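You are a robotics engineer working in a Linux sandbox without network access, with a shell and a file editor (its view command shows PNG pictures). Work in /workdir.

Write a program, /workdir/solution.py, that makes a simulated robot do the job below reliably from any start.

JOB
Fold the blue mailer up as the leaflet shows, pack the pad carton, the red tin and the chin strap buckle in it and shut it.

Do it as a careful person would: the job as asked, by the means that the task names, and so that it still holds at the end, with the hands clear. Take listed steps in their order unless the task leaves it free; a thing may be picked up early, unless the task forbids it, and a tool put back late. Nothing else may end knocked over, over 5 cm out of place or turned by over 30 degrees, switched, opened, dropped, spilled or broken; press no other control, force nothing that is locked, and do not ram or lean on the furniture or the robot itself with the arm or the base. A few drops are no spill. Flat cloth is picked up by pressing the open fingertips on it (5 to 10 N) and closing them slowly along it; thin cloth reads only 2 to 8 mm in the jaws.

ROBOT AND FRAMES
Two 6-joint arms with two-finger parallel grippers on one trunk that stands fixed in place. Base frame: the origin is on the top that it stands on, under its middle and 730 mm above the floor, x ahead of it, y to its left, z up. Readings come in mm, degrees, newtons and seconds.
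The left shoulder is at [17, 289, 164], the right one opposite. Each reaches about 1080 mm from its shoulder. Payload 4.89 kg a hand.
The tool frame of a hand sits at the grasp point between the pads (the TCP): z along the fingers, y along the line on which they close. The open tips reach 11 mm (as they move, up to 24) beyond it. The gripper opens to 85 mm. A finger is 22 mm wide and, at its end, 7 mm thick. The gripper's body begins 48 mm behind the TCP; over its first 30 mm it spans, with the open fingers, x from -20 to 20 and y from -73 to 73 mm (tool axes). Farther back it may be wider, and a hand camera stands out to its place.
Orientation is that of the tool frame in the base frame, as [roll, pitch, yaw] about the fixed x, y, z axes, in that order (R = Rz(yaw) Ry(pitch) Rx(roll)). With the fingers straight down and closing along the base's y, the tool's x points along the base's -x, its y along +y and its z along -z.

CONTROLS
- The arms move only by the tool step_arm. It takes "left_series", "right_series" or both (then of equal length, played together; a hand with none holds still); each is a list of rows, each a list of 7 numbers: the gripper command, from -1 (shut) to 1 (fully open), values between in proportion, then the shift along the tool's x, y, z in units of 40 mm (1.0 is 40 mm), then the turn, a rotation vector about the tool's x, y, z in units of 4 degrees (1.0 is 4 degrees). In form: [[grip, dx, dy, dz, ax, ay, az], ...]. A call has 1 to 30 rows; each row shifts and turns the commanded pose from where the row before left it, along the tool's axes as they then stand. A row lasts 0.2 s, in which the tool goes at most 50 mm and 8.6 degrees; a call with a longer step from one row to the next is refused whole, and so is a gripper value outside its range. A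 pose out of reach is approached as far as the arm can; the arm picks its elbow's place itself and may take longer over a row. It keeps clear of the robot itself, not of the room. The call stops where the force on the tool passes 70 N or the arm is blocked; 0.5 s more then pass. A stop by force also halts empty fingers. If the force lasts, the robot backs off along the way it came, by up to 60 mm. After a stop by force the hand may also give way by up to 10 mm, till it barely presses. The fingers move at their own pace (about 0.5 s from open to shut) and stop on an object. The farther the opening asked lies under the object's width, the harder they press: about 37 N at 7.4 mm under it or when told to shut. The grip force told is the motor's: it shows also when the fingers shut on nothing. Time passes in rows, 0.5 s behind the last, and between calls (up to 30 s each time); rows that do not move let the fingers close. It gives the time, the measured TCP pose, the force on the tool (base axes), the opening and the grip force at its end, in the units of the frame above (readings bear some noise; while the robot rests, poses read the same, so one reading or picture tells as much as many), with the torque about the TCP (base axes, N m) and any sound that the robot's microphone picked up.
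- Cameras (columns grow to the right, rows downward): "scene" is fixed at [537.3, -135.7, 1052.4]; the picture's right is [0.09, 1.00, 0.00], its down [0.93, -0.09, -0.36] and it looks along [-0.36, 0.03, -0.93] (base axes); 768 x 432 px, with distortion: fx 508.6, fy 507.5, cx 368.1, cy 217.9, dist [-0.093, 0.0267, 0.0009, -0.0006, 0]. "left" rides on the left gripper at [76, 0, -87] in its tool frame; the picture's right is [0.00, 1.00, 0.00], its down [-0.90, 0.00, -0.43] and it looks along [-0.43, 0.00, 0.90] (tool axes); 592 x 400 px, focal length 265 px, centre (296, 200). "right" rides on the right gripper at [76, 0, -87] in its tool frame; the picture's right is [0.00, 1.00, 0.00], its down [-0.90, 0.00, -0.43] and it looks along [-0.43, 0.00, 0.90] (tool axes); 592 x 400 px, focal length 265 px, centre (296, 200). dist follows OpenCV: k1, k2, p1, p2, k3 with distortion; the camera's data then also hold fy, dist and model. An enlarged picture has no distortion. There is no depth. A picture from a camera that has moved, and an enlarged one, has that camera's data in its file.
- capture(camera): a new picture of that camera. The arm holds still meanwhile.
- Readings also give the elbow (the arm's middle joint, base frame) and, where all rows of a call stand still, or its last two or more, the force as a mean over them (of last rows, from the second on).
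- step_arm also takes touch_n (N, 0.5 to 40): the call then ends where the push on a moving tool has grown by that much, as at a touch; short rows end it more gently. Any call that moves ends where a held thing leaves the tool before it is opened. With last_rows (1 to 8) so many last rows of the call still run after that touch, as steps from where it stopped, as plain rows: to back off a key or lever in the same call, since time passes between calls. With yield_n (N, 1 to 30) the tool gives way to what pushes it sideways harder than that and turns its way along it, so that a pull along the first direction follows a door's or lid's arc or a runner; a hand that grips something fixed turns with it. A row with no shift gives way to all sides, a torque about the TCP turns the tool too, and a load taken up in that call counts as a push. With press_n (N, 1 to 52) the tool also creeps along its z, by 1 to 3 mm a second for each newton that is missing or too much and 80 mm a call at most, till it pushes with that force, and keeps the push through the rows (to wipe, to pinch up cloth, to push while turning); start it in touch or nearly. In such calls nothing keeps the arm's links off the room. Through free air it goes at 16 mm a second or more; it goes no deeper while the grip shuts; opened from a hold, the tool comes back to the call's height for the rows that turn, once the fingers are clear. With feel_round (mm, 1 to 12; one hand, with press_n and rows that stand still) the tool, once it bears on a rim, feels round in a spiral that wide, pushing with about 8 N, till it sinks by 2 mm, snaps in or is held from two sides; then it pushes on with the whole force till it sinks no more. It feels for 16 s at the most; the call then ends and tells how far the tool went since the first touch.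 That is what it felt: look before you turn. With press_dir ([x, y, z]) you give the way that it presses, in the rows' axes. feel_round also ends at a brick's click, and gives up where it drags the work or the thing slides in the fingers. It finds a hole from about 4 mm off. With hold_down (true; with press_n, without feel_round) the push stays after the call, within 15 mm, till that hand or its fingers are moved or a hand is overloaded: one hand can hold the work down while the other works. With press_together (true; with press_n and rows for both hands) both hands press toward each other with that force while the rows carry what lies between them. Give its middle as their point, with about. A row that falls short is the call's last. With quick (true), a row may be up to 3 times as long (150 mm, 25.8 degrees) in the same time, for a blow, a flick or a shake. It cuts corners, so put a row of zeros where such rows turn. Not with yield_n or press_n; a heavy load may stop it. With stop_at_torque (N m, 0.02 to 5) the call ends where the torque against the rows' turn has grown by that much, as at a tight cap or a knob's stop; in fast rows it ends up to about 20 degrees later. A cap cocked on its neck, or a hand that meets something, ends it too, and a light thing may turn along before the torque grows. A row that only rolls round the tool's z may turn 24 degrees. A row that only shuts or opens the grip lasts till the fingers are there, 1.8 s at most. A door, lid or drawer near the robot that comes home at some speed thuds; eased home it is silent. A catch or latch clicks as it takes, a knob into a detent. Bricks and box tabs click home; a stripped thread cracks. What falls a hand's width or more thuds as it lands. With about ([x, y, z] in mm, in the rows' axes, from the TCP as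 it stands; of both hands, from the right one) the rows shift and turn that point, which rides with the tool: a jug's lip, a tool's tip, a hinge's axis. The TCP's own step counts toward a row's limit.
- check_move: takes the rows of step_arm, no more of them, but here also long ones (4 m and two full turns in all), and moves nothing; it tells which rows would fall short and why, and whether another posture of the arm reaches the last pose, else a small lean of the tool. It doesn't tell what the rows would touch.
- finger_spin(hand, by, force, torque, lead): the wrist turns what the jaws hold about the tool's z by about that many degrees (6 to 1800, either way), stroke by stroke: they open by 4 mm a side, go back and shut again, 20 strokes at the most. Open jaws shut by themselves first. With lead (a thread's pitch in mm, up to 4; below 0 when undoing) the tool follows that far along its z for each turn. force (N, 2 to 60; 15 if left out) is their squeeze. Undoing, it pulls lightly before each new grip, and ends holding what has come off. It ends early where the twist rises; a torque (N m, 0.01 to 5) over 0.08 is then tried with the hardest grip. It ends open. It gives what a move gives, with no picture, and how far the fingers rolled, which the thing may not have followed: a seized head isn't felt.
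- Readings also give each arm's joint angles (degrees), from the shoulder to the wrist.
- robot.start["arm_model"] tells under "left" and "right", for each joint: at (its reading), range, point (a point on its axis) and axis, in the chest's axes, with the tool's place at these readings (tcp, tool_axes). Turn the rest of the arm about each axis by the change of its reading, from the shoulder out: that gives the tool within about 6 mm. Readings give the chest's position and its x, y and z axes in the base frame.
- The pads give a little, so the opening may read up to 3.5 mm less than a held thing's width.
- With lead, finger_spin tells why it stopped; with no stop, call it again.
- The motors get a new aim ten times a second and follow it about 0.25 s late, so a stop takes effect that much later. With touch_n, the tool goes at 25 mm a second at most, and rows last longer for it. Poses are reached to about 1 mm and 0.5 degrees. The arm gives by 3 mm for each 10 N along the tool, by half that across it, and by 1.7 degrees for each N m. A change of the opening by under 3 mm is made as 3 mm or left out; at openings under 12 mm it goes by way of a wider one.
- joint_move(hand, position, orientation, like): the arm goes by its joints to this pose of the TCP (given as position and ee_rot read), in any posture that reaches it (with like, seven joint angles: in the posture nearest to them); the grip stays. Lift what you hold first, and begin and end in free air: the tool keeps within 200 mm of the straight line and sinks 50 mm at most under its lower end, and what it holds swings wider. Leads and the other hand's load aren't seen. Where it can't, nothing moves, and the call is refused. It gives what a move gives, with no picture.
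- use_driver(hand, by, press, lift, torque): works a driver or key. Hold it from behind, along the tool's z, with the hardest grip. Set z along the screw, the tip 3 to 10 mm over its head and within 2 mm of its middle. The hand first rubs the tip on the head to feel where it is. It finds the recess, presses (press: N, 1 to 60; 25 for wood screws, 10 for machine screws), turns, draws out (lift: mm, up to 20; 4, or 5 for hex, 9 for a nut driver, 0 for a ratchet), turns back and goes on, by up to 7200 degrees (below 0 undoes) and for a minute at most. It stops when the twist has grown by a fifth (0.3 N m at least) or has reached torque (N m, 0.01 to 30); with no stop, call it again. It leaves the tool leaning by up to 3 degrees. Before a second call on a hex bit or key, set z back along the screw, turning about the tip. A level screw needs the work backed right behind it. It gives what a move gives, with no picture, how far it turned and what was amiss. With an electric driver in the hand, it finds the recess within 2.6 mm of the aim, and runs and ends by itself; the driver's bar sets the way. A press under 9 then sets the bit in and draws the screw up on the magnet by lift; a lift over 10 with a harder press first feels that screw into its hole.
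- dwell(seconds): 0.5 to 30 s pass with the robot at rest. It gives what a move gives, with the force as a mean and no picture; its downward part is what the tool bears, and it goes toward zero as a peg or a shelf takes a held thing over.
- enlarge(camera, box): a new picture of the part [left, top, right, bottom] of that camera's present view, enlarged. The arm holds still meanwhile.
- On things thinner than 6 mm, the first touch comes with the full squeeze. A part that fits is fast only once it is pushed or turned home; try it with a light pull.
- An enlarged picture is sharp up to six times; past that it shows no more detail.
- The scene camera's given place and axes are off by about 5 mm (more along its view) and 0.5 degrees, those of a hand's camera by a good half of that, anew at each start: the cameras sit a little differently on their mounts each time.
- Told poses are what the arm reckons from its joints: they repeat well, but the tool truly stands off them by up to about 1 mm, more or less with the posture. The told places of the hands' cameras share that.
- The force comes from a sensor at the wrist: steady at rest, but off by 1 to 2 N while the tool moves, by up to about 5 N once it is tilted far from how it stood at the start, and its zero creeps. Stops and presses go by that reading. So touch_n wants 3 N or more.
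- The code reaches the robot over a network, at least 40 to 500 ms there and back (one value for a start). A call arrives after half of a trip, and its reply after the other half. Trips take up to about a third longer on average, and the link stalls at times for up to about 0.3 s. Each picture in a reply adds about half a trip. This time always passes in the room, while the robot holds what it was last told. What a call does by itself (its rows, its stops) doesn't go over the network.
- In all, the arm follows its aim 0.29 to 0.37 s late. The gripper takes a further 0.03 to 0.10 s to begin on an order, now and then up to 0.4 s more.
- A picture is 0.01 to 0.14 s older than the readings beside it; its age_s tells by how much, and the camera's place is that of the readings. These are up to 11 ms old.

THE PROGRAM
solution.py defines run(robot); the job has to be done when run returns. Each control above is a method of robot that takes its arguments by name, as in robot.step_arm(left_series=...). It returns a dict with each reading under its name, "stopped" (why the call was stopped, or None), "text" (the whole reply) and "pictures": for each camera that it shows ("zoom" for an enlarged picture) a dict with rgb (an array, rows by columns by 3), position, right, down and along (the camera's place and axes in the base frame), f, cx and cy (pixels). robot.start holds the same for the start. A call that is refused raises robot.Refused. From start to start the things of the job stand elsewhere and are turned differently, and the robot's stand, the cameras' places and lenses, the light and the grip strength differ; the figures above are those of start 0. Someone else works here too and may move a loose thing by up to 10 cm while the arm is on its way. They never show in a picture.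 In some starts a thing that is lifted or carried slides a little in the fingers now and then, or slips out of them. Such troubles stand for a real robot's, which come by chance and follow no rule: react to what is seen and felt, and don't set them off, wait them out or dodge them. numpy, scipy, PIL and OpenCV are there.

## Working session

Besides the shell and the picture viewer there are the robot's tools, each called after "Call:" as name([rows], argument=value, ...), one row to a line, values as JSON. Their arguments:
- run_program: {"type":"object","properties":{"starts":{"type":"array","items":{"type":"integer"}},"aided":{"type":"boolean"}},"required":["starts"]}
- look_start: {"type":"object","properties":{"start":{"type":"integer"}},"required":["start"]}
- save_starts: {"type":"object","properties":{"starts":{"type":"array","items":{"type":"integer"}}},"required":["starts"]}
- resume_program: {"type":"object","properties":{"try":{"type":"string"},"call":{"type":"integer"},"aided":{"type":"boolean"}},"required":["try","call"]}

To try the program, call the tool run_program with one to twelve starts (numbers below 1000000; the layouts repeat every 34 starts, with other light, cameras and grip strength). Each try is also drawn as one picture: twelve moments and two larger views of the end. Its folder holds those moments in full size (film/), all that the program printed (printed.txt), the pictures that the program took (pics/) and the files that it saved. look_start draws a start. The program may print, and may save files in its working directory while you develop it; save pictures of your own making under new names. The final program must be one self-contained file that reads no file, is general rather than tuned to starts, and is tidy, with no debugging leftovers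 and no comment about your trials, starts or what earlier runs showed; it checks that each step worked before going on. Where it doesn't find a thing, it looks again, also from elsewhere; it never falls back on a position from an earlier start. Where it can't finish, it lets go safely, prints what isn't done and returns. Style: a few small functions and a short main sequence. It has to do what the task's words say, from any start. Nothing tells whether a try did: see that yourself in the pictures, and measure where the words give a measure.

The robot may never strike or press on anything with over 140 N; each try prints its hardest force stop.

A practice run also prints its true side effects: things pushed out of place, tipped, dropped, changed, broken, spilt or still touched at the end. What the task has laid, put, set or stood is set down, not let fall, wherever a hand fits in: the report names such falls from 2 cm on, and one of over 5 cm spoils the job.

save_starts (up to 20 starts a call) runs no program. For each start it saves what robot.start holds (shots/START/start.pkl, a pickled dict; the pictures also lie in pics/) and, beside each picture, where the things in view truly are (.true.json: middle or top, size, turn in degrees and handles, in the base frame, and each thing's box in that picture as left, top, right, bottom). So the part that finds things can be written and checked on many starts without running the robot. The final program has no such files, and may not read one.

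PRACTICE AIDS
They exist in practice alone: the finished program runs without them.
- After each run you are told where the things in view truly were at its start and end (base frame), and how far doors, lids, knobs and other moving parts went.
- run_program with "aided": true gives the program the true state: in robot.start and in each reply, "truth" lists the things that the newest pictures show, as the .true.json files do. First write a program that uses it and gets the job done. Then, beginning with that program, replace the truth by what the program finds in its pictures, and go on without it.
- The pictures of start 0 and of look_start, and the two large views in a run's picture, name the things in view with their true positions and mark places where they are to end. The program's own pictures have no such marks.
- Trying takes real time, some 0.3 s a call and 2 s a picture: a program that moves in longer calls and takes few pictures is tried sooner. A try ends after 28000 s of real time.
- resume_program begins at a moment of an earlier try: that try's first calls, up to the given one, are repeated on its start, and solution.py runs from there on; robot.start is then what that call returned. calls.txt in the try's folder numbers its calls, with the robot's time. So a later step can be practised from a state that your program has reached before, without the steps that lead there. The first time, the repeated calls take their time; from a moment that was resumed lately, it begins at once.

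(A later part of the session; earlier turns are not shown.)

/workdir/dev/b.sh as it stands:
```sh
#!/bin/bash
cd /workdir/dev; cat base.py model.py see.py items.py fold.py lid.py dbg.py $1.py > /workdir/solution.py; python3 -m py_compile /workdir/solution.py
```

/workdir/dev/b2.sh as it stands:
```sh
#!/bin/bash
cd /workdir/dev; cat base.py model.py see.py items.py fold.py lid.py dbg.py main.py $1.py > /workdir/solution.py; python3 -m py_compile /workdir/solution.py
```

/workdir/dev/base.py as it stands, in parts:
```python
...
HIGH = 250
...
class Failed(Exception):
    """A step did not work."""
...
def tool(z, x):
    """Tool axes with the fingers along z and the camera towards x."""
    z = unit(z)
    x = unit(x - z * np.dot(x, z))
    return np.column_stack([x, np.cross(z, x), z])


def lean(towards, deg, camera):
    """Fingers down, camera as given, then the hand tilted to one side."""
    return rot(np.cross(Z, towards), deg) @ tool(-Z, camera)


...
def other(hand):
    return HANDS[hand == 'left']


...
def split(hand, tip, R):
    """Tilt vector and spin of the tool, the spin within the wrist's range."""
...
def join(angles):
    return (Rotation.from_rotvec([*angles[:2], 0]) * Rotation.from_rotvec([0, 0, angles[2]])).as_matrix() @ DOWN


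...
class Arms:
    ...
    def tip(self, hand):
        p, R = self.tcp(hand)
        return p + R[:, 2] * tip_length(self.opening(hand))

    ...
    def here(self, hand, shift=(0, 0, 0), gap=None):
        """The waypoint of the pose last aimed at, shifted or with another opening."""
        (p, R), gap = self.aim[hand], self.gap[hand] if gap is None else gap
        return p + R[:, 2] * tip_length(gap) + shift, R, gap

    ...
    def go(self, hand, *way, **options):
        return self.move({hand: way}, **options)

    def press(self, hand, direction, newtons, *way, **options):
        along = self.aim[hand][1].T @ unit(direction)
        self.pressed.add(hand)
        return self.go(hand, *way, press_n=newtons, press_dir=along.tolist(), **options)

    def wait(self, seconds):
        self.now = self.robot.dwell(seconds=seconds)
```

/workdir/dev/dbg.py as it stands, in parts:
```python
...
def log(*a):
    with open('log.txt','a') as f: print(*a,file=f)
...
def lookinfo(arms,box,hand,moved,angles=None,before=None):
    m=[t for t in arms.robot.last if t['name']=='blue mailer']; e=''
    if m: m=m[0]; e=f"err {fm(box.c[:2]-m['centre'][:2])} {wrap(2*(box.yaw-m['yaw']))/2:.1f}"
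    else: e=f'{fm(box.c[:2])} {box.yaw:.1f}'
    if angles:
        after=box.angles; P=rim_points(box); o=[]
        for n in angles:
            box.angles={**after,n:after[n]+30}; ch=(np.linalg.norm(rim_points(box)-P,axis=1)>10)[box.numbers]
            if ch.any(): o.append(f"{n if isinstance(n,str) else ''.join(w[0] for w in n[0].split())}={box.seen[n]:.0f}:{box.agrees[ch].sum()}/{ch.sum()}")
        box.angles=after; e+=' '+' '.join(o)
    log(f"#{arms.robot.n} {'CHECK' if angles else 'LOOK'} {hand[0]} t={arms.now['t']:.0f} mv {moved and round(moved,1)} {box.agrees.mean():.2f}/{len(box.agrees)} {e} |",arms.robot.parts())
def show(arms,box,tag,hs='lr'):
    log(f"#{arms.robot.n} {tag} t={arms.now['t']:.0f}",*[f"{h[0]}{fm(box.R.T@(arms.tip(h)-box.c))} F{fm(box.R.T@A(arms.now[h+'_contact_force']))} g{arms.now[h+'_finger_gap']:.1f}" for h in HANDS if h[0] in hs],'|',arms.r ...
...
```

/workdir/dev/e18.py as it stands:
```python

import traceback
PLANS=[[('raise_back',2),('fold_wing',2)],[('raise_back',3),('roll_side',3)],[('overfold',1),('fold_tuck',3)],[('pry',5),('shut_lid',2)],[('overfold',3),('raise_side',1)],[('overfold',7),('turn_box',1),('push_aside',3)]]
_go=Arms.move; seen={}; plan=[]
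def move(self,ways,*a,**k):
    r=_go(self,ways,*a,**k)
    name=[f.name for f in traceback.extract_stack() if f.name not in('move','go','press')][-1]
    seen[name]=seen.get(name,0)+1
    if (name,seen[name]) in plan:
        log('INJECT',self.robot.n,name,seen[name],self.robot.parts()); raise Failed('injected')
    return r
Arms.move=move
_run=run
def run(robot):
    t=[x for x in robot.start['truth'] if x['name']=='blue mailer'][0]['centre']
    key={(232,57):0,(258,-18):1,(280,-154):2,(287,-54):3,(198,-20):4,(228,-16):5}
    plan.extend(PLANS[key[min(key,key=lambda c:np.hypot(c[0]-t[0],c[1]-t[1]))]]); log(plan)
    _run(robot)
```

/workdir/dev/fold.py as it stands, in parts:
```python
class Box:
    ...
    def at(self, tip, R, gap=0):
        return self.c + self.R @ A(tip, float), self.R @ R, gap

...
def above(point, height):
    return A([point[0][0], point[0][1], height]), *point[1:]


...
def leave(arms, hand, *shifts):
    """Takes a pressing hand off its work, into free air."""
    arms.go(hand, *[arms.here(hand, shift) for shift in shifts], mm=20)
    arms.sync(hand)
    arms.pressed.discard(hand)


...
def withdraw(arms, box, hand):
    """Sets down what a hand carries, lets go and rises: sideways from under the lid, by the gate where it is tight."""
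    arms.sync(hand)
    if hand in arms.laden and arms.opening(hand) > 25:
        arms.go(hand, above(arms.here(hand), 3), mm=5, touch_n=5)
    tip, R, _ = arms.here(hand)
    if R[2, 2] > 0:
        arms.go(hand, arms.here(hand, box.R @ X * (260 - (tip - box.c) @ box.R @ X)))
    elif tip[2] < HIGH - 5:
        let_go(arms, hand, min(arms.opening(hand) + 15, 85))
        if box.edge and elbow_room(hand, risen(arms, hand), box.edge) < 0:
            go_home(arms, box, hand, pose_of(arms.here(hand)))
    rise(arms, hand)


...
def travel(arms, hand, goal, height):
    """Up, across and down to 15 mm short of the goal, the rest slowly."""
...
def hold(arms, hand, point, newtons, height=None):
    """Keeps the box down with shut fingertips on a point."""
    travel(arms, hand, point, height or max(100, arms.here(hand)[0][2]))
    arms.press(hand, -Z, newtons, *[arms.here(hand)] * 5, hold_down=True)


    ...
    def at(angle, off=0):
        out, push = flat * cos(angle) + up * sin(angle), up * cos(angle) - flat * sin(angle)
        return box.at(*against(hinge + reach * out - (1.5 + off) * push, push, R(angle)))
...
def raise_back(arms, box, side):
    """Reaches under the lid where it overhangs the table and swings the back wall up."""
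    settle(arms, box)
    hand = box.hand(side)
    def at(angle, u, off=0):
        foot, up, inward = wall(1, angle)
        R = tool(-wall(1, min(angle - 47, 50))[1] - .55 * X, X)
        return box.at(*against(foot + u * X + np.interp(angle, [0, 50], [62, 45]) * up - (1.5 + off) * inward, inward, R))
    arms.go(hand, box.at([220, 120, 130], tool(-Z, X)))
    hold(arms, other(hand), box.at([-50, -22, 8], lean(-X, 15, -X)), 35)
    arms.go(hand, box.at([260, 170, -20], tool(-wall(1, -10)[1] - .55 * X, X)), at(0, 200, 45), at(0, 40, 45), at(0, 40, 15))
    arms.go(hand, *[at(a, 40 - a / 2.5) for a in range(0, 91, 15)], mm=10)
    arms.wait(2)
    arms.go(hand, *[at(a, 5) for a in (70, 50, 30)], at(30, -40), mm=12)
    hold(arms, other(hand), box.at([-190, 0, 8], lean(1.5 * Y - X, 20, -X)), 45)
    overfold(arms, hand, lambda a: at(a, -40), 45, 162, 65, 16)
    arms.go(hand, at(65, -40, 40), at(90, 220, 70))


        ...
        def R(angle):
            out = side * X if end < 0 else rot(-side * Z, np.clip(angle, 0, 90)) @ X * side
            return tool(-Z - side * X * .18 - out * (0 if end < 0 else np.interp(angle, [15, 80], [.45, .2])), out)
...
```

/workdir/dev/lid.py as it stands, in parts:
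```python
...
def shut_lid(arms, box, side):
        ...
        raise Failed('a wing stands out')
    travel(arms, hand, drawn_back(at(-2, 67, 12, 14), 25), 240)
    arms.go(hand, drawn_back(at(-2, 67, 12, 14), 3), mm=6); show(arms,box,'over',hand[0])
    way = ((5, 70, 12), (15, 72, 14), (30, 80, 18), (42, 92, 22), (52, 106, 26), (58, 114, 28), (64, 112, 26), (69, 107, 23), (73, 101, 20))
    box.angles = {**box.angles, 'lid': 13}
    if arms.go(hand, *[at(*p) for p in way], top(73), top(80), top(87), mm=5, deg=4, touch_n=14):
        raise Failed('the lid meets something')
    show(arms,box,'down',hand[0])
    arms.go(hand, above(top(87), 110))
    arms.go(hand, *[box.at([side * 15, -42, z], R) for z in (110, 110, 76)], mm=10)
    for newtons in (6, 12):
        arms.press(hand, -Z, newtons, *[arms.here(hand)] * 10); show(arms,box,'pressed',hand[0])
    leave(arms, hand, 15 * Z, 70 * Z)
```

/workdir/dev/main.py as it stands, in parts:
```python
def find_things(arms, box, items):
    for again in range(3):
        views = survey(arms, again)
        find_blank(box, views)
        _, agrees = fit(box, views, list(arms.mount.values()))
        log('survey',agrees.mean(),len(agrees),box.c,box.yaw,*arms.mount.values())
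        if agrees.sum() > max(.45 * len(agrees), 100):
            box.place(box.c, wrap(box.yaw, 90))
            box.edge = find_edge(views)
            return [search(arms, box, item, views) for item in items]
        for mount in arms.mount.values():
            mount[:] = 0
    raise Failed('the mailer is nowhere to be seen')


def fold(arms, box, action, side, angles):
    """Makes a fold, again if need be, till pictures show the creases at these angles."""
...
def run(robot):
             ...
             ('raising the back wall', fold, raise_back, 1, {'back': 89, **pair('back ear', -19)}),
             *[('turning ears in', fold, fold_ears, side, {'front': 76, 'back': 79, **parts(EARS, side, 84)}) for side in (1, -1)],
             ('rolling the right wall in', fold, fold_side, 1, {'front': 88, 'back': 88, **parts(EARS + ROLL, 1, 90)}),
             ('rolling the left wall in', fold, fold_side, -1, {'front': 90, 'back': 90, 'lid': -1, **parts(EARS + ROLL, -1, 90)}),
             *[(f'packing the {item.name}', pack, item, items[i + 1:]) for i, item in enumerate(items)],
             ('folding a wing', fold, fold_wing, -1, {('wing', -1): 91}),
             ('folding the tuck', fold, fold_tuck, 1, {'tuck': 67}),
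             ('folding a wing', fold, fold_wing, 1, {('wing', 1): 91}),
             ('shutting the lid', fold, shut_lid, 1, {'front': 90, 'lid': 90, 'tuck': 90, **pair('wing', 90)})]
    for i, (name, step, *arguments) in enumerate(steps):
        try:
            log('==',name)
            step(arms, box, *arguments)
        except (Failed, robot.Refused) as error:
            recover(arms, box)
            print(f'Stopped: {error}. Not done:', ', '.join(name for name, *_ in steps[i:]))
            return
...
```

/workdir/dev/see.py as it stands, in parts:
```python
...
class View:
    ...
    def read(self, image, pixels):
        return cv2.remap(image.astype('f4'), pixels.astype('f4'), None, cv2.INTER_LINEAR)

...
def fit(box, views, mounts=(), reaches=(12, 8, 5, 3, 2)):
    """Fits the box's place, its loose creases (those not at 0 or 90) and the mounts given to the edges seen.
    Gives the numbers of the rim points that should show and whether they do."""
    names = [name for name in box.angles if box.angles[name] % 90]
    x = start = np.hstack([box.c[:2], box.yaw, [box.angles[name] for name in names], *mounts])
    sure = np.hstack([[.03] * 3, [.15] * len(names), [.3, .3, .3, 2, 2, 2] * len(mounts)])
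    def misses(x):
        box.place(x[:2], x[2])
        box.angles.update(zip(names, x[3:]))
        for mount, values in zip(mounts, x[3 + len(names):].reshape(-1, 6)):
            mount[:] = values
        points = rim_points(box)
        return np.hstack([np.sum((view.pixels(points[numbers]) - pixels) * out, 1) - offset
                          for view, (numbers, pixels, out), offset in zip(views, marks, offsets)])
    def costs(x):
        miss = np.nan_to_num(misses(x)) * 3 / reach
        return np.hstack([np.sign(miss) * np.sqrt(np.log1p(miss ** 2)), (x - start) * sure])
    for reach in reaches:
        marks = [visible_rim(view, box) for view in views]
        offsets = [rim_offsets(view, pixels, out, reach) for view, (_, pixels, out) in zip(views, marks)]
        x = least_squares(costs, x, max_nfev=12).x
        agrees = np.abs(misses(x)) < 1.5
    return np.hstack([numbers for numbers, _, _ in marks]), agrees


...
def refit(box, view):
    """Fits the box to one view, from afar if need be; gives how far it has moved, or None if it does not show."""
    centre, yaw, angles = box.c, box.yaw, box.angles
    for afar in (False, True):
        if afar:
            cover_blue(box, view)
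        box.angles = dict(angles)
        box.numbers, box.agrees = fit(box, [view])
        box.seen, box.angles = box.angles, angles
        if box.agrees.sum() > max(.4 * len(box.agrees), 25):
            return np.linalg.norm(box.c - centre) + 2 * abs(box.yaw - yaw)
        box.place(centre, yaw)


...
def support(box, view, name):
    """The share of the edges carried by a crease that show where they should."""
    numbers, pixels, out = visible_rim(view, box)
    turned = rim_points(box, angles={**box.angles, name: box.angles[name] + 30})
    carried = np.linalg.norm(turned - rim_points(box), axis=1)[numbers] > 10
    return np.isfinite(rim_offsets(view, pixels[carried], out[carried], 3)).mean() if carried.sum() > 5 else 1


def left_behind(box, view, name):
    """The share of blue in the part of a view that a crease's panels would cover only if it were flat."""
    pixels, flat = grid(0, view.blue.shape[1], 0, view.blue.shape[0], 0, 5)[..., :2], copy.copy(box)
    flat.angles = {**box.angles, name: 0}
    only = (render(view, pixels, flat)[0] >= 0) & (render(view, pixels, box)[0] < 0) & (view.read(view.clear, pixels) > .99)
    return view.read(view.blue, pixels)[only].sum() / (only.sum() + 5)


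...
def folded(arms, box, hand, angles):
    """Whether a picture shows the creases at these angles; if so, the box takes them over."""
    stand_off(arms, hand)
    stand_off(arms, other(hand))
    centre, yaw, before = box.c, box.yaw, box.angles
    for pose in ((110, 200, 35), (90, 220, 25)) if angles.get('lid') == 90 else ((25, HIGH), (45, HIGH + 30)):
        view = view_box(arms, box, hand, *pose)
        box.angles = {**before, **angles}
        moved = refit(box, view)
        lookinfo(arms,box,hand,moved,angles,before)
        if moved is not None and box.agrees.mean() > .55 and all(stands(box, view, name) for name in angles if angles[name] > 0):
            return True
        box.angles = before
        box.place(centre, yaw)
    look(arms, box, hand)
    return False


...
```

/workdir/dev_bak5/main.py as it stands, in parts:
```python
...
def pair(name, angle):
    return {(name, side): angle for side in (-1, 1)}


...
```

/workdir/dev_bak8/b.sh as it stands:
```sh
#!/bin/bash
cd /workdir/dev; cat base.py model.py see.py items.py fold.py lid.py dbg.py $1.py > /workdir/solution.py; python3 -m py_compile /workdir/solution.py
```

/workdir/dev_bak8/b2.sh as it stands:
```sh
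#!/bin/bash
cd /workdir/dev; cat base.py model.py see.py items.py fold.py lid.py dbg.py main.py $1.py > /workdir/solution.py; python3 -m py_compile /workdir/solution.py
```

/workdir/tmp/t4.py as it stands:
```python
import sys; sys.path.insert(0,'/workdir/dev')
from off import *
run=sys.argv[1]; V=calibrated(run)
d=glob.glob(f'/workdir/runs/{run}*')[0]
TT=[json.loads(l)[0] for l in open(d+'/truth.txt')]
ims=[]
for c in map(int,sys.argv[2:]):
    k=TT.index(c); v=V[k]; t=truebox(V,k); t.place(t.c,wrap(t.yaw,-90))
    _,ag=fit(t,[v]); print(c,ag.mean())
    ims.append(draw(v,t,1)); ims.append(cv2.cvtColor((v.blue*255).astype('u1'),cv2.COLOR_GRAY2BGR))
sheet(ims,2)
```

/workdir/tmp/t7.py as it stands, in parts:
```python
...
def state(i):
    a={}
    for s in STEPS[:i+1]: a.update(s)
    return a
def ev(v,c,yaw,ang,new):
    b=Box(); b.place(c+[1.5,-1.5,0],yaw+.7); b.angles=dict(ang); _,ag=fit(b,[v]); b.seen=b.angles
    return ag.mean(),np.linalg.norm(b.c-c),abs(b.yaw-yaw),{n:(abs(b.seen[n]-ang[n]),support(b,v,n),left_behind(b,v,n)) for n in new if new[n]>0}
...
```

```bash
cd /workdir && python3 - <<'E'
def sub(f,a,b):
    s=open(f).read(); assert s.count(a)==1,(f,a,s.count(a)); open(f,'w').write(s.replace(a,b))
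f='dev/fold.py'
sub(f,"    if R[2, 2] > 0:\n","    if R[2, 2] > 0 and tip[2] < 80:\n")
sub(f,"""    arms.go(hand, box.at([220, 120, 130], tool(-Z, X)))
    hold(arms, other(hand), box.at([-50, -22, 8], lean(-X, 15, -X)), 35)
""","""    on_floor, on_flap = box.at([-50, -22, 8], lean(-X, 15, -X)), box.at([-190, 0, 8], lean(1.5 * Y - X, 20, -X))
    travel(arms, hand, box.at([220, 120, 130], tool(-Z, X)), HIGH)
    hold(arms, other(hand), on_flap if 'back' in box.angles else on_floor, 35)
""")
sub(f,"""    arms.wait(2)
    arms.go(hand, *[at(a, 5) for a in (70, 50, 30)], at(30, -40), mm=12)
    hold(arms, other(hand), box.at([-190, 0, 8], lean(1.5 * Y - X, 20, -X)), 45)
""","""    box.angles = {**box.angles, 'back': 55}
    arms.wait(2)
    arms.go(hand, *[at(a, 5) for a in (70, 50, 30)], at(30, -40), mm=12); state(arms,box,hand,'B')
    hold(arms, other(hand), on_flap, 45)
""")
f='dev/lid.py'
sub(f,"""    arms.go(hand, above(top(87), 110))
    arms.go(hand, *[box.at([side * 15, -42, z], R) for z in (110, 110, 76)], mm=10)
    for newtons in (6, 12):
        arms.press(hand, -Z, newtons, *[arms.here(hand)] * 10); show(arms,box,'pressed',hand[0])
    leave(arms, hand, 15 * Z, 70 * Z)
""","""    press_lid(arms, box, side)


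def press_lid(arms, box, side):
    \"\"\"Presses on the lid's front edge and feels that it has come down between the side walls.\"\"\"
    hand = box.hand(side)
    travel(arms, hand, box.at([side * 15, -42, 76], tool(-Z, side * X)), 110)
    for newtons in (6, 12):
        arms.press(hand, -Z, newtons, *[arms.here(hand)] * 10); show(arms,box,'pressed',hand[0])
    if arms.tip(hand)[2] > 65:
        raise Failed('the lid stands proud')
    leave(arms, hand, 15 * Z, 70 * Z)
""")
f='dev/main.py'
sub(f,"""**pair('wing', 90)})]""","""**pair('wing', 90)}),
             ('pressing the lid home', press_lid, 1)]""")
sub(f,"_, agrees = fit(","agrees = fit(")
f='dev/see.py'
sub(f,"""    Gives the numbers of the rim points that should show and whether they do.""","""    Tells for each rim point that should show whether it does.""")
sub(f,"""    return np.hstack([numbers for numbers, _, _ in marks]), agrees""","""    return agrees""")
sub(f,"box.numbers, box.agrees = fit(","box.agrees = fit(")
sub(f,"lookinfo(arms,box,hand,moved,angles,before)","lookinfo(arms,box,hand,moved,angles,view)")
f='dev/dbg.py'
s=open(f).read()
a=s.index("        after=box.angles;"); b=s.index("    log(f\"#{arms.robot.n} {'CHECK'")
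s=s[:a]+"""        seen=copy.copy(box); seen.angles=box.seen
        e+=' '+' '.join(f"{n if isinstance(n,str) else ''.join(w[0] for w in n[0].split())}={box.seen[n]:.0f}:{support(seen,before,n):.2f}:{left_behind(seen,before,n):.2f}" for n in angles if angles[n]>0)
"""+s[b:]
open(f,'w').write(s)
E
sed -i 's/_,ag=fit/ag=fit/' tmp/t2.py tmp/t4.py tmp/t7.py; grep -n "fit\b" dev/dry.py; sed -n '/^def travel/,/^def hold/p' dev/fold.py
```

```text
71:        S.picture=lambda a,h:0; S.fit=lambda *a,**k:(0,np.ones(200,bool)); S.refit=lambda b,v:(setattr(b,'seen',b.angles),setattr(b,'agrees',np.ones(9)),0)[2]; S.stands=lambda *a:True; S.lookinfo=lambda *a:0; S.print=lambda *a:('folded, packed' in a[0]) or print(*a); S.find_edge=lambda v:E
def travel(arms, hand, goal, height):
    """Up, across and down to 15 mm short of the goal, the rest slowly."""
    release(arms, hand)
    here = arms.here(hand)
    arms.go(hand, above(here, max(height, here[0][2])), above(goal, max(height, goal[0][2])), above(goal, goal[0][2] + 15))
    arms.sync(hand)
    arms.go(hand, goal, mm=6)


def hold(arms, hand, point, newtons, height=None):
```

```bash
cd /workdir && sed -i 's/S.fit=lambda \*a,\*\*k:(0,np.ones(200,bool))/S.fit=lambda *a,**k:np.ones(200,bool)/' dev/dry.py && python3 - <<'E'
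import re
s=open('dev/e18.py').read()
s=re.sub(r'PLANS=.*',"PLANS=[[('raise_back',3),('tilt_side',1)],[('overfold',5),('roll_side',2),('fold_wing',3)],[('nudge_back',1),('fold_tuck',3)],[('overfold',4),('shut_lid',2)],[('overfold',3),('raise_side',1)],[('overfold',2),('take_front',2),('follow',3)]]",s)
open('dev/e18.py','w').write(s)
E
dev/b.sh main; python3 dev/dry.py 4 22 2>&1 | tail; dev/b2.sh e18
```

```text
   arms 20 run:1429>folded:487>stand_off:951
Interrupted: the lid stands proud
Stopped: the lid stands proud. Not done: pressing the lid home
start 22 t 1013 calls 395
   right bend 6 run:1429>fold_ears:1132
   left vice 8 run:1429>fold_ears:1132
   left bend 4 run:1429>fold_ears:1133>overfold:1076
   left bend 8 run:1429>fold_side:1214>raise_side:1166
   arms 7 run:1429>recover:974>withdraw:966
   arms 21 run:1429>folded:487>stand_off:951
```

Call:
run_program(starts=[310,323,303,304,294,308], aided=true)

```text
start 310: the program ran to its end; ended at 1039 s after 441 calls; force stops 0; side effects: none; picture: runs/068_start310/film.png
truly, at the start (base frame, mm): blue mailer middle [232.0, 57.0, 2.0], turned 78.0 degrees; pad carton middle [59.0, -234.0, 9.0], turned -86.0 degrees; blue mailer inside top [228.0, 58.0, 3.0], turned 78.0 degrees; red tin middle [330.0, 318.0, 9.0], turned 106.0 degrees; chin strap buckle middle [129.0, 293.0, 8.0], turned -42.0 degrees; vice screw bar middle [430.0, 478.0, 216.0], turned to -0.0 degrees (shut 0.0, open 200.0); vice jaw middle [430.0, 552.0, 240.0], slid to -0.0 (shut 0.0, open 80.0); blue mailer right inner wall middle [272.0, 247.0, 2.0], turned to 0.0 degrees (shut 90.0, open 0.0); blue mailer right wall top middle [265.0, 214.0, 2.0], turned to 0.0 degrees (shut 90.0, open 0.0); blue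 mailer front wall middle [318.0, 39.0, 2.0], turned to 0.0 degrees (shut 90.0, open 0.0); blue mailer left front ear middle [293.0, -73.0, 2.0], turned to -0.0 degrees (shut 90.0, open 0.0); blue mailer right outer wall middle [258.0, 179.0, 2.0], turned to -0.0 degrees (shut 90.0, open 0.0); blue mailer right front ear middle [340.0, 152.0, 2.0], turned to -0.0 degrees (shut 90.0, open 0.0); blue mailer right back ear middle [171.0, 187.0, 2.0], turned to 0.0 degrees (shut 90.0, open 0.0); blue mailer left outer wall middle [206.0, -65.0, 2.0], turned to -0.0 degrees (shut 90.0, open 0.0); blue mailer left wall top middle [199.0, -99.0, 2.0], turned to 0.0 degrees (shut 90.0, open 0.0)
truly, at the end (base frame, mm): blue mailer middle [308.0, -51.0, 2.0], turned -76.0 degrees; pad carton middle [321.0, -102.0, 12.0], turned 17.0 degrees; blue mailer inside top [312.0, -50.0, 3.0], turned -76.0 degrees; red tin middle [319.0, 9.0, 12.0], turned 54.0 degrees; chin strap buckle middle [297.0, -43.0, 11.0], turned 13.0 degrees; vice screw bar middle [430.0, 478.0, 216.0], turned to -0.0 degrees (shut 0.0, open 200.0); vice jaw middle [430.0, 552.0, 240.0], slid to -0.0 (shut 0.0, open 80.0); blue mailer right wall top middle [329.0, -138.0, 65.0], turned to 87.1 degrees (shut 90.0, open 0.0); blue mailer right outer wall middle [330.0, -141.0, 33.0], turned to 89.6 degrees (shut 90.0, open 0.0); blue mailer right lid wing middle [329.0, -130.0, 39.0], turned to 90.0 degrees (shut 90.0, open 0.0); blue mailer right inner wall middle [329.0, -134.0, 34.0], turned to 92.3 degrees (shut 90.0, open 0.0); blue mailer right front ear middle [299.0, -146.0, 32.0], turned to 89.5 degrees (shut 90.0, open 0.0); blue mailer lid middle [308.0, -50.0, 62.0], turned to 91.5 degrees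 (shut 90.0, open 0.0); blue mailer back wall middle [362.0, -37.0, 33.0], turned to 90.9 degrees (shut 90.0, open 0.0); blue mailer left wall top middle [286.0, 37.0, 65.0], turned to 88.8 degrees (shut 90.0, open 0.0); blue mailer tuck flap middle [255.0, -64.0, 32.0], turned to 88.1 degrees (shut 90.0, open 0.0)
truly, parts that move: vice screw bar turns from 0 (shut) to 200 (open) degrees: -0 at the start, -0 to -0 on the way, -0 at the end; vice jaw slides from 0 (shut) to 80 (open) mm: -0 at the start, -0 to -0 on the way, -0 at the end; blue mailer right inner wall turns from 90 (shut) to 0 (open) degrees: 0 at the start, 0 to 110.5 on the way, 92.3 at the end; blue mailer right wall top turns from 90 (shut) to 0 (open) degrees: 0 at the start, 0 to 98 on the way, 87.1 at the end; blue mailer front wall turns from 90 (shut) to 0 (open) degrees: 0 at the start, 0 to 146.2 on the way, 89.3 at the end; blue mailer left front ear turns from 90 (shut) to 0 (open) degrees: -0 at the start, -27 to 145 on the way, 89.5 at the end; blue mailer right outer wall turns from 90 (shut) to 0 (open) degrees: -0 at the start, -0 to 90.6 on the way, 89.6 at the end; blue mailer right front ear turns from 90 (shut) to 0 (open) degrees: -0 at the start, -27 to 144.6 on the way, 89.5 at the end
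Interrupted: injected
Interrupted: injected
Drawing the left hand back: a pose is out of reach
Drawing the left hand back: a pose is out of reach
Drawing the left hand back: a pose is out of reach
The mailer is folded, packed and shut.

start 323: the program ran to its end; ended at 1189 s after 482 calls; force stops 0; side effects: none; picture: runs/068_start323/film.png
truly, at the start (base frame, mm): blue mailer middle [258.0, -18.0, 2.0], turned 94.0 degrees; pad carton middle [251.0, -311.0, 9.0], turned 13.0 degrees; blue mailer inside top [254.0, -19.0, 3.0], turned 94.0 degrees; red tin middle [336.0, 247.0, 9.0], turned 89.0 degrees; chin strap buckle middle [177.0, 287.0, 8.0], turned 32.0 degrees; vice screw bar middle [430.0, 478.0, 216.0], turned to -0.0 degrees (shut 0.0, open 200.0); vice jaw middle [430.0, 553.0, 240.0], slid to -0.0 (shut 0.0, open 80.0); blue mailer left front ear middle [353.0, -127.0, 2.0], turned to -0.0 degrees (shut 90.0, open 0.0); blue mailer front wall middle [346.0, -12.0, 2.0], turned to 0.0 degrees (shut 90.0, open 0.0); blue mailer right front ear middle [337.0, 102.0, 2.0], turned to -0.0 degrees (shut 90.0, open 0.0); blue mailer left wall top middle [269.0, -178.0, 2.0], turned to 0.0 degrees (shut 90.0, open 0.0); blue mailer left outer wall middle [267.0, -143.0, 2.0], turned to -0.0 degrees (shut 90.0, open 0.0); blue mailer left inner wall middle [272.0, -212.0, 2.0], turned to 0.0 degrees (shut 90.0, open 0.0); blue mailer right inner wall middle [245.0, 175.0, 2.0], turned to 0.0 degrees (shut 90.0, open 0.0); sanding block middle [760.0, 678.0, 185.0], turned -6.0 degrees
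truly, at the end (base frame, mm): blue mailer middle [309.0, -51.0, 2.0], turned -76.0 degrees; pad carton middle [324.0, -98.0, 12.0], turned -160.0 degrees; blue mailer inside top [313.0, -50.0, 3.0], turned -76.0 degrees; red tin middle [316.0, 10.0, 12.0], turned -57.0 degrees; chin strap buckle middle [298.0, -41.0, 11.0], turned -165.0 degrees; vice screw bar middle [430.0, 478.0, 216.0], turned to -0.0 degrees (shut 0.0, open 200.0); vice jaw middle [430.0, 553.0, 240.0], slid to -0.0 (shut 0.0, open 80.0); blue mailer right wall top middle [331.0, -138.0, 65.0], turned to 87.7 degrees (shut 90.0, open 0.0); blue mailer right outer wall middle [332.0, -141.0, 33.0], turned to 89.6 degrees (shut 90.0, open 0.0); blue mailer right lid wing middle [330.0, -129.0, 39.0], turned to 91.7 degrees (shut 90.0, open 0.0); blue mailer right inner wall middle [330.0, -135.0, 34.0], turned to 91.6 degrees (shut 90.0, open 0.0); blue mailer right front ear middle [300.0, -146.0, 32.0], turned to 89.5 degrees (shut 90.0, open 0.0); blue mailer lid middle [309.0, -51.0, 62.0], turned to 91.5 degrees (shut 90.0, open 0.0); blue mailer back wall middle [363.0, -37.0, 33.0], turned to 90.9 degrees (shut 90.0, open 0.0); blue mailer left wall top middle [287.0, 37.0, 65.0], turned to 88.6 degrees (shut 90.0, open 0.0); blue mailer tuck flap middle [257.0, -64.0, 32.0], turned to 88.1 degrees (shut 90.0, open 0.0)
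truly, parts that move: vice screw bar turns from 0 (shut) to 200 (open) degrees: -0 at the start, -0 to -0 on the way, -0 at the end; vice jaw slides from 0 (shut) to 80 (open) mm: -0 at the start, -0 to -0 on the way, -0 at the end; blue mailer left front ear turns from 90 (shut) to 0 (open) degrees: -0 at the start, -27.2 to 144 on the way, 89.5 at the end; blue mailer front wall turns from 90 (shut) to 0 (open) degrees: 0 at the start, 0 to 146.3 on the way, 89.3 at the end; blue mailer right front ear turns from 90 (shut) to 0 (open) degrees: -0 at the start, -27.2 to 146.2 on the way, 89.5 at the end; blue mailer left wall top turns from 90 (shut) to 0 (open) degrees: 0 at the start, -0.7 to 99.5 on the way, 88.6 at the end; blue mailer left outer wall turns from 90 (shut) to 0 (open) degrees: -0 at the start, -0 to 90.4 on the way, 89.6 at the end; blue mailer left inner wall turns from 90 (shut) to 0 (open) degrees: 0 at the start, 0 to 109.5 on the way, 90.8 at the end
Interrupted: injected
Interrupted: injected
Interrupted: injected
The mailer is folded, packed and shut.

start 303: the program ran to its end; ended at 1179 s after 495 calls; force stops 1, the hardest at 70 N; side effects: none; picture: runs/068_start303/film.png
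truly, at the start (base frame, mm): blue mailer middle [280.0, -154.0, 2.0], turned 71.0 degrees; pad carton middle [280.0, -492.0, 9.0], turned -48.0 degrees; blue mailer inside top [276.0, -152.0, 3.0], turned 71.0 degrees; red tin middle [316.0, 119.0, 9.0], turned 178.0 degrees; chin strap buckle middle [149.0, 129.0, 8.0], turned -116.0 degrees; blue mailer right front ear middle [400.0, -74.0, 2.0], turned to -0.0 degrees (shut 90.0, open 0.0); blue mailer right inner wall middle [344.0, 30.0, 2.0], turned to 0.0 degrees (shut 90.0, open 0.0); blue mailer right wall top middle [333.0, -3.0, 2.0], turned to 0.0 degrees (shut 90.0, open 0.0); blue mailer right outer wall middle [321.0, -36.0, 2.0], turned to -0.0 degrees (shut 90.0, open 0.0); blue mailer left front ear middle [323.0, -291.0, 2.0], turned to -0.0 degrees (shut 90.0, open 0.0); blue mailer front wall middle [362.0, -183.0, 2.0], turned to 0.0 degrees (shut 90.0, open 0.0); vice screw bar middle [430.0, 378.0, 216.0], turned to -0.0 degrees (shut 0.0, open 200.0); blue mailer left inner wall middle [215.0, -337.0, 2.0], turned to 0.0 degrees (shut 90.0, open 0.0); blue mailer left wall top middle [227.0, -304.0, 2.0], turned to 0.0 degrees (shut 90.0, open 0.0); blue mailer left outer wall middle [238.0, -271.0, 2.0], turned to -0.0 degrees (shut 90.0, open 0.0); blue mailer right back ear middle [236.0, -16.0, 2.0], turned to 0.0 degrees (shut 90.0, open 0.0)
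truly, at the end (base frame, mm): blue mailer middle [311.0, -50.0, 2.0], turned -76.0 degrees; pad carton middle [304.0, -73.0, 12.0], turned 15.0 degrees; blue mailer inside top [314.0, -50.0, 3.0], turned -76.0 degrees; red tin middle [328.0, -16.0, 12.0], turned 27.0 degrees; chin strap buckle middle [302.0, -39.0, 28.0], turned -163.0 degrees; vice screw bar middle [430.0, 378.0, 216.0], turned to -0.0 degrees (shut 0.0, open 200.0); blue mailer right wall top middle [332.0, -138.0, 65.0], turned to 87.9 degrees (shut 90.0, open 0.0); blue mailer right outer wall middle [333.0, -141.0, 33.0], turned to 89.6 degrees (shut 90.0, open 0.0); blue mailer right lid wing middle [331.0, -129.0, 39.0], turned to 90.9 degrees (shut 90.0, open 0.0); blue mailer right inner wall middle [331.0, -134.0, 34.0], turned to 91.4 degrees (shut 90.0, open 0.0); blue mailer right front ear middle [301.0, -146.0, 32.0], turned to 89.5 degrees (shut 90.0, open 0.0); blue mailer lid middle [311.0, -50.0, 62.0], turned to 91.5 degrees (shut 90.0, open 0.0); blue mailer left wall top middle [289.0, 37.0, 65.0], turned to 89.2 degrees (shut 90.0, open 0.0); blue mailer back wall middle [365.0, -37.0, 33.0], turned to 90.9 degrees (shut 90.0, open 0.0); blue mailer tuck flap middle [258.0, -63.0, 32.0], turned to 88.1 degrees (shut 90.0, open 0.0); blue mailer front wall middle [255.0, -64.0, 33.0], turned to 89.3 degrees (shut 90.0, open 0.0)
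truly, parts that move: blue mailer right front ear turns from 90 (shut) to 0 (open) degrees: -0 at the start, -26.9 to 145.8 on the way, 89.5 at the end; blue mailer right inner wall turns from 90 (shut) to 0 (open) degrees: 0 at the start, 0 to 109.1 on the way, 91.4 at the end; blue mailer right wall top turns from 90 (shut) to 0 (open) degrees: 0 at the start, 0 to 98.9 on the way, 87.9 at the end; blue mailer right outer wall turns from 90 (shut) to 0 (open) degrees: -0 at the start, -0 to 90.4 on the way, 89.6 at the end; blue mailer left front ear turns from 90 (shut) to 0 (open) degrees: -0 at the start, -26.9 to 143.9 on the way, 89.5 at the end; blue mailer front wall turns from 90 (shut) to 0 (open) degrees: 0 at the start, 0 to 146.2 on the way, 89.3 at the end; vice screw bar turns from 0 (shut) to 200 (open) degrees: -0 at the start, -0 to -0 on the way, -0 at the end; blue mailer left inner wall turns from 90 (shut) to 0 (open) degrees: 0 at the start, 0 to 107.8 on the way, 90.2 at the end
Interrupted: injected
Interrupted: stopped in row 2 (right hand): the force on the tool passed its limit at 70 N (the readings are from after the stop); the commanded pose is now the measured one
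Interrupted: injected
The mailer is folded, packed and shut.

start 304: the program ran to its end; ended at 986 s after 419 calls; force stops 0; side effects: none; picture: runs/068_start304/film.png
truly, at the start (base frame, mm): blue mailer middle [287.0, -54.0, 2.0], turned 97.0 degrees; pad carton middle [216.0, -365.0, 9.0], turned -136.0 degrees; red tin middle [156.0, 158.0, 9.0], turned -5.0 degrees; chin strap buckle middle [2.0, 209.0, 8.0], turned -143.0 degrees; blue mailer right front ear middle [358.0, 71.0, 2.0], turned to -0.0 degrees (shut 90.0, open 0.0); blue mailer left front ear middle [387.0, -157.0, 2.0], turned to -0.0 degrees (shut 90.0, open 0.0); blue mailer left inner wall middle [311.0, -247.0, 2.0], turned to 0.0 degrees (shut 90.0, open 0.0)
truly, at the end (base frame, mm): blue mailer middle [309.0, -49.0, 2.0], turned -76.0 degrees; pad carton middle [328.0, -96.0, 12.0], turned 22.0 degrees; blue mailer inside top [313.0, -48.0, 3.0], turned -76.0 degrees; red tin middle [317.0, 10.0, 12.0], turned -124.0 degrees; chin strap buckle middle [297.0, -41.0, 11.0], turned 14.0 degrees; blue mailer right wall top middle [332.0, -137.0, 65.0], turned to 87.7 degrees (shut 90.0, open 0.0); blue mailer right outer wall middle [332.0, -140.0, 33.0], turned to 89.6 degrees (shut 90.0, open 0.0); blue mailer right lid wing middle [331.0, -128.0, 39.0], turned to 91.1 degrees (shut 90.0, open 0.0); blue mailer right inner wall middle [331.0, -133.0, 34.0], turned to 91.6 degrees (shut 90.0, open 0.0); blue mailer right front ear middle [301.0, -144.0, 32.0], turned to 89.5 degrees (shut 90.0, open 0.0); blue mailer lid middle [310.0, -49.0, 62.0], turned to 91.5 degrees (shut 90.0, open 0.0); blue mailer left wall top middle [287.0, 38.0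, 65.0], turned to 86.2 degrees (shut 90.0, open 0.0); blue mailer back wall middle [364.0, -35.0, 33.0], turned to 90.9 degrees (shut 90.0, open 0.0); blue mailer left outer wall middle [286.0, 42.0, 33.0], turned to 89.6 degrees (shut 90.0, open 0.0); blue mailer left lid wing middle [290.0, 31.0, 39.0], turned to 90.3 degrees (shut 90.0, open 0.0); blue mailer left inner wall middle [288.0, 35.0, 34.0], turned to 93.1 degrees (shut 90.0, open 0.0)
truly, parts that move: blue mailer right front ear turns from 90 (shut) to 0 (open) degrees: -0 at the start, -24.8 to 144.9 on the way, 89.5 at the end; blue mailer left front ear turns from 90 (shut) to 0 (open) degrees: -0 at the start, -24.8 to 143.5 on the way, 89.5 at the end; blue mailer left inner wall turns from 90 (shut) to 0 (open) degrees: 0 at the start, 0 to 107.8 on the way, 93.1 at the end; blue mailer left wall top turns from 90 (shut) to 0 (open) degrees: 0 at the start, -0.7 to 99.2 on the way, 86.2 at the end; blue mailer left outer wall turns from 90 (shut) to 0 (open) degrees: -0 at the start, -0 to 90.4 on the way, 89.6 at the end; blue mailer right inner wall turns from 90 (shut) to 0 (open) degrees: 0 at the start, 0 to 108.6 on the way, 91.6 at the end; blue mailer right wall top turns from 90 (shut) to 0 (open) degrees: 0 at the start, 0 to 98.5 on the way, 87.7 at the end; blue mailer right outer wall turns from 90 (shut) to 0 (open) degrees: -0 at the start, -0 to 90.4 on the way, 89.6 at the end
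Interrupted: injected
Interrupted: injected
The mailer is folded, packed and shut.

start 294: the program ran to its end; ended at 873 s after 396 calls; force stops 1, the hardest at 70 N; side effects: none; picture: runs/068_start294/film.png
truly, at the start (base frame, mm): blue mailer middle [198.0, -20.0, 2.0], turned 117.0 degrees; pad carton middle [247.0, -378.0, 9.0], turned -39.0 degrees; blue mailer inside top [194.0, -22.0, 3.0], turned 117.0 degrees; red tin middle [230.0, 256.0, 9.0], turned 10.0 degrees; chin strap buckle middle [132.0, 266.0, 8.0], turned -173.0 degrees; vice screw bar middle [380.0, 528.0, 216.0], turned to -0.0 degrees (shut 0.0, open 200.0)
truly, at the end (base frame, mm): blue mailer middle [288.0, -60.0, 2.0], turned -71.0 degrees; pad carton middle [247.0, -378.0, 9.0], turned -39.0 degrees; blue mailer inside top [291.0, -58.0, 3.0], turned -71.0 degrees; red tin middle [236.0, 280.0, 9.0], turned 10.0 degrees; chin strap buckle middle [132.0, 266.0, 8.0], turned -173.0 degrees; blue mailer tuck flap middle [388.0, -25.0, 196.0], turned to 0.3 degrees (shut 90.0, open 0.0); blue mailer right lid wing middle [383.0, -129.0, 121.0], turned to 53.1 degrees (shut 90.0, open 0.0); blue mailer lid middle [369.0, -32.0, 116.0], turned to -0.6 degrees (shut 90.0, open 0.0); blue mailer right inner wall middle [322.0, -160.0, 69.0], turned to 72.1 degrees (shut 90.0, open 0.0); blue mailer right wall top middle [331.0, -186.0, 54.0], turned to 34.1 degrees (shut 90.0, open 0.0); blue mailer left lid wing middle [335.0, 68.0, 116.0], turned to 0.1 degrees (shut 90.0, open 0.0); blue mailer right back ear middle [355.0, -135.0, 37.0], turned to 83.7 degrees (shut 90.0, open 0.0); blue mailer right front ear middle [285.0, -158.0, 34.0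], turned to 84.4 degrees (shut 90.0, open 0.0); blue mailer back wall middle [348.0, -39.0, 32.0], turned to 75.9 degrees (shut 90.0, open 0.0); blue mailer right outer wall middle [324.0, -167.0, 26.0], turned to 50.3 degrees (shut 90.0, open 0.0); blue mailer front wall middle [231.0, -79.0, 33.0], turned to 84.9 degrees (shut 90.0, open 0.0)
truly, parts that move: vice screw bar turns from 0 (shut) to 200 (open) degrees: -0 at the start, -0 to -0 on the way, -0 at the end; blue mailer left inner wall turns from 90 (shut) to 0 (open) degrees: 0 at the start, 0 to 1.6 on the way, 0.3 at the end; blue mailer left wall top turns from 90 (shut) to 0 (open) degrees: 0 at the start, -0.8 to 2.4 on the way, -0.4 at the end; blue mailer right front ear turns from 90 (shut) to 0 (open) degrees: -0 at the start, -24 to 144 on the way, 84.4 at the end; blue mailer front wall turns from 90 (shut) to 0 (open) degrees: 0 at the start, 0 to 145.1 on the way, 84.9 at the end; blue mailer right outer wall turns from 90 (shut) to 0 (open) degrees: -0 at the start, -0 to 93.4 on the way, 50.3 at the end; blue mailer right wall top turns from 90 (shut) to 0 (open) degrees: 0 at the start, 0 to 66.8 on the way, 34.1 at the end; blue mailer right inner wall turns from 90 (shut) to 0 (open) degrees: 0 at the start, 0 to 124 on the way, 72.1 at the end
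Interrupted: injected
Interrupted: stopped in row 25 (left hand): the force on the tool passed its limit at 70 N (the readings are from after the stop); the commanded pose is now the measured one
Interrupted: injected
Stopped: the fold does not show. Not done: rolling the right wall in, rolling the left wall in, packing the pad carton, packing the red tin, packing the chin strap buckle, folding a wing, folding the tuck, folding a wing, shutting the lid, pressing the lid home

start 308: the program ran to its end; ended at 1188 s after 445 calls; force stops 0; side effects: none; picture: runs/068_start308/film.png
truly, at the start (base frame, mm): blue mailer middle [228.0, -16.0, 2.0], turned 87.0 degrees; pad carton middle [262.0, -329.0, 9.0], turned -100.0 degrees; blue mailer inside top [224.0, -16.0, 3.0], turned 87.0 degrees; red tin middle [214.0, 319.0, 9.0], turned 8.0 degrees; blue mailer left front ear middle [309.0, -135.0, 2.0], turned to -0.0 degrees (shut 90.0, open 0.0); blue mailer right front ear middle [319.0, 95.0, 2.0], turned to -0.0 degrees (shut 90.0, open 0.0); blue mailer front wall middle [315.0, -20.0, 2.0], turned to 0.0 degrees (shut 90.0, open 0.0); blue mailer left wall top middle [221.0, -176.0, 2.0], turned to 0.0 degrees (shut 90.0, open 0.0); blue mailer left outer wall middle [222.0, -141.0, 2.0], turned to -0.0 degrees (shut 90.0, open 0.0); blue mailer left inner wall middle [219.0, -210.0, 2.0], turned to 0.0 degrees (shut 90.0, open 0.0); blue mailer right outer wall middle [233.0, 109.0, 2.0], turned to -0.0 degrees (shut 90.0, open 0.0)
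truly, at the end (base frame, mm): blue mailer middle [309.0, -51.0, 2.0], turned -76.0 degrees; pad carton middle [320.0, -102.0, 12.0], turned 18.0 degrees; blue mailer inside top [312.0, -50.0, 3.0], turned -76.0 degrees; red tin middle [317.0, 9.0, 12.0], turned -120.0 degrees; chin strap buckle middle [297.0, -42.0, 11.0], turned -165.0 degrees; blue mailer right wall top middle [330.0, -139.0, 65.0], turned to 88.1 degrees (shut 90.0, open 0.0); blue mailer right outer wall middle [331.0, -142.0, 33.0], turned to 89.6 degrees (shut 90.0, open 0.0); blue mailer right lid wing middle [329.0, -130.0, 39.0], turned to 91.4 degrees (shut 90.0, open 0.0); blue mailer right inner wall middle [329.0, -135.0, 34.0], turned to 91.3 degrees (shut 90.0, open 0.0); blue mailer right front ear middle [299.0, -146.0, 32.0], turned to 89.5 degrees (shut 90.0, open 0.0); blue mailer lid middle [309.0, -51.0, 62.0], turned to 91.5 degrees (shut 90.0, open 0.0); blue mailer back wall middle [363.0, -38.0, 33.0], turned to 90.9 degrees (shut 90.0, open 0.0); blue mailer left wall top middle [287.0, 37.0, 65.0], turned to 89.6 degrees (shut 90.0, open 0.0); blue mailer tuck flap middle [256.0, -64.0, 32.0], turned to 88.1 degrees (shut 90.0, open 0.0); blue mailer front wall middle [253.0, -65.0, 33.0], turned to 89.4 degrees (shut 90.0, open 0.0); blue mailer left outer wall middle [286.0, 40.0, 33.0], turned to 89.6 degrees (shut 90.0, open 0.0)
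truly, parts that move: blue mailer left front ear turns from 90 (shut) to 0 (open) degrees: -0 at the start, -24.9 to 145.1 on the way, 89.5 at the end; blue mailer right front ear turns from 90 (shut) to 0 (open) degrees: -0 at the start, -24.9 to 145 on the way, 89.5 at the end; blue mailer front wall turns from 90 (shut) to 0 (open) degrees: 0 at the start, 0 to 145.5 on the way, 89.4 at the end; blue mailer left wall top turns from 90 (shut) to 0 (open) degrees: 0 at the start, -0.7 to 99.5 on the way, 89.6 at the end; blue mailer left outer wall turns from 90 (shut) to 0 (open) degrees: -0 at the start, -0 to 90.4 on the way, 89.6 at the end; blue mailer left inner wall turns from 90 (shut) to 0 (open) degrees: 0 at the start, 0 to 107.2 on the way, 89.8 at the end; blue mailer right outer wall turns from 90 (shut) to 0 (open) degrees: -0 at the start, -0 to 90.4 on the way, 89.6 at the end; blue mailer right back ear turns from 90 (shut) to 0 (open) degrees: 0 at the start, -45.9 to 146.4 on the way, 89.5 at the end
Interrupted: injected
Interrupted: injected
Interrupted: injected
The mailer is folded, packed and shut.
```

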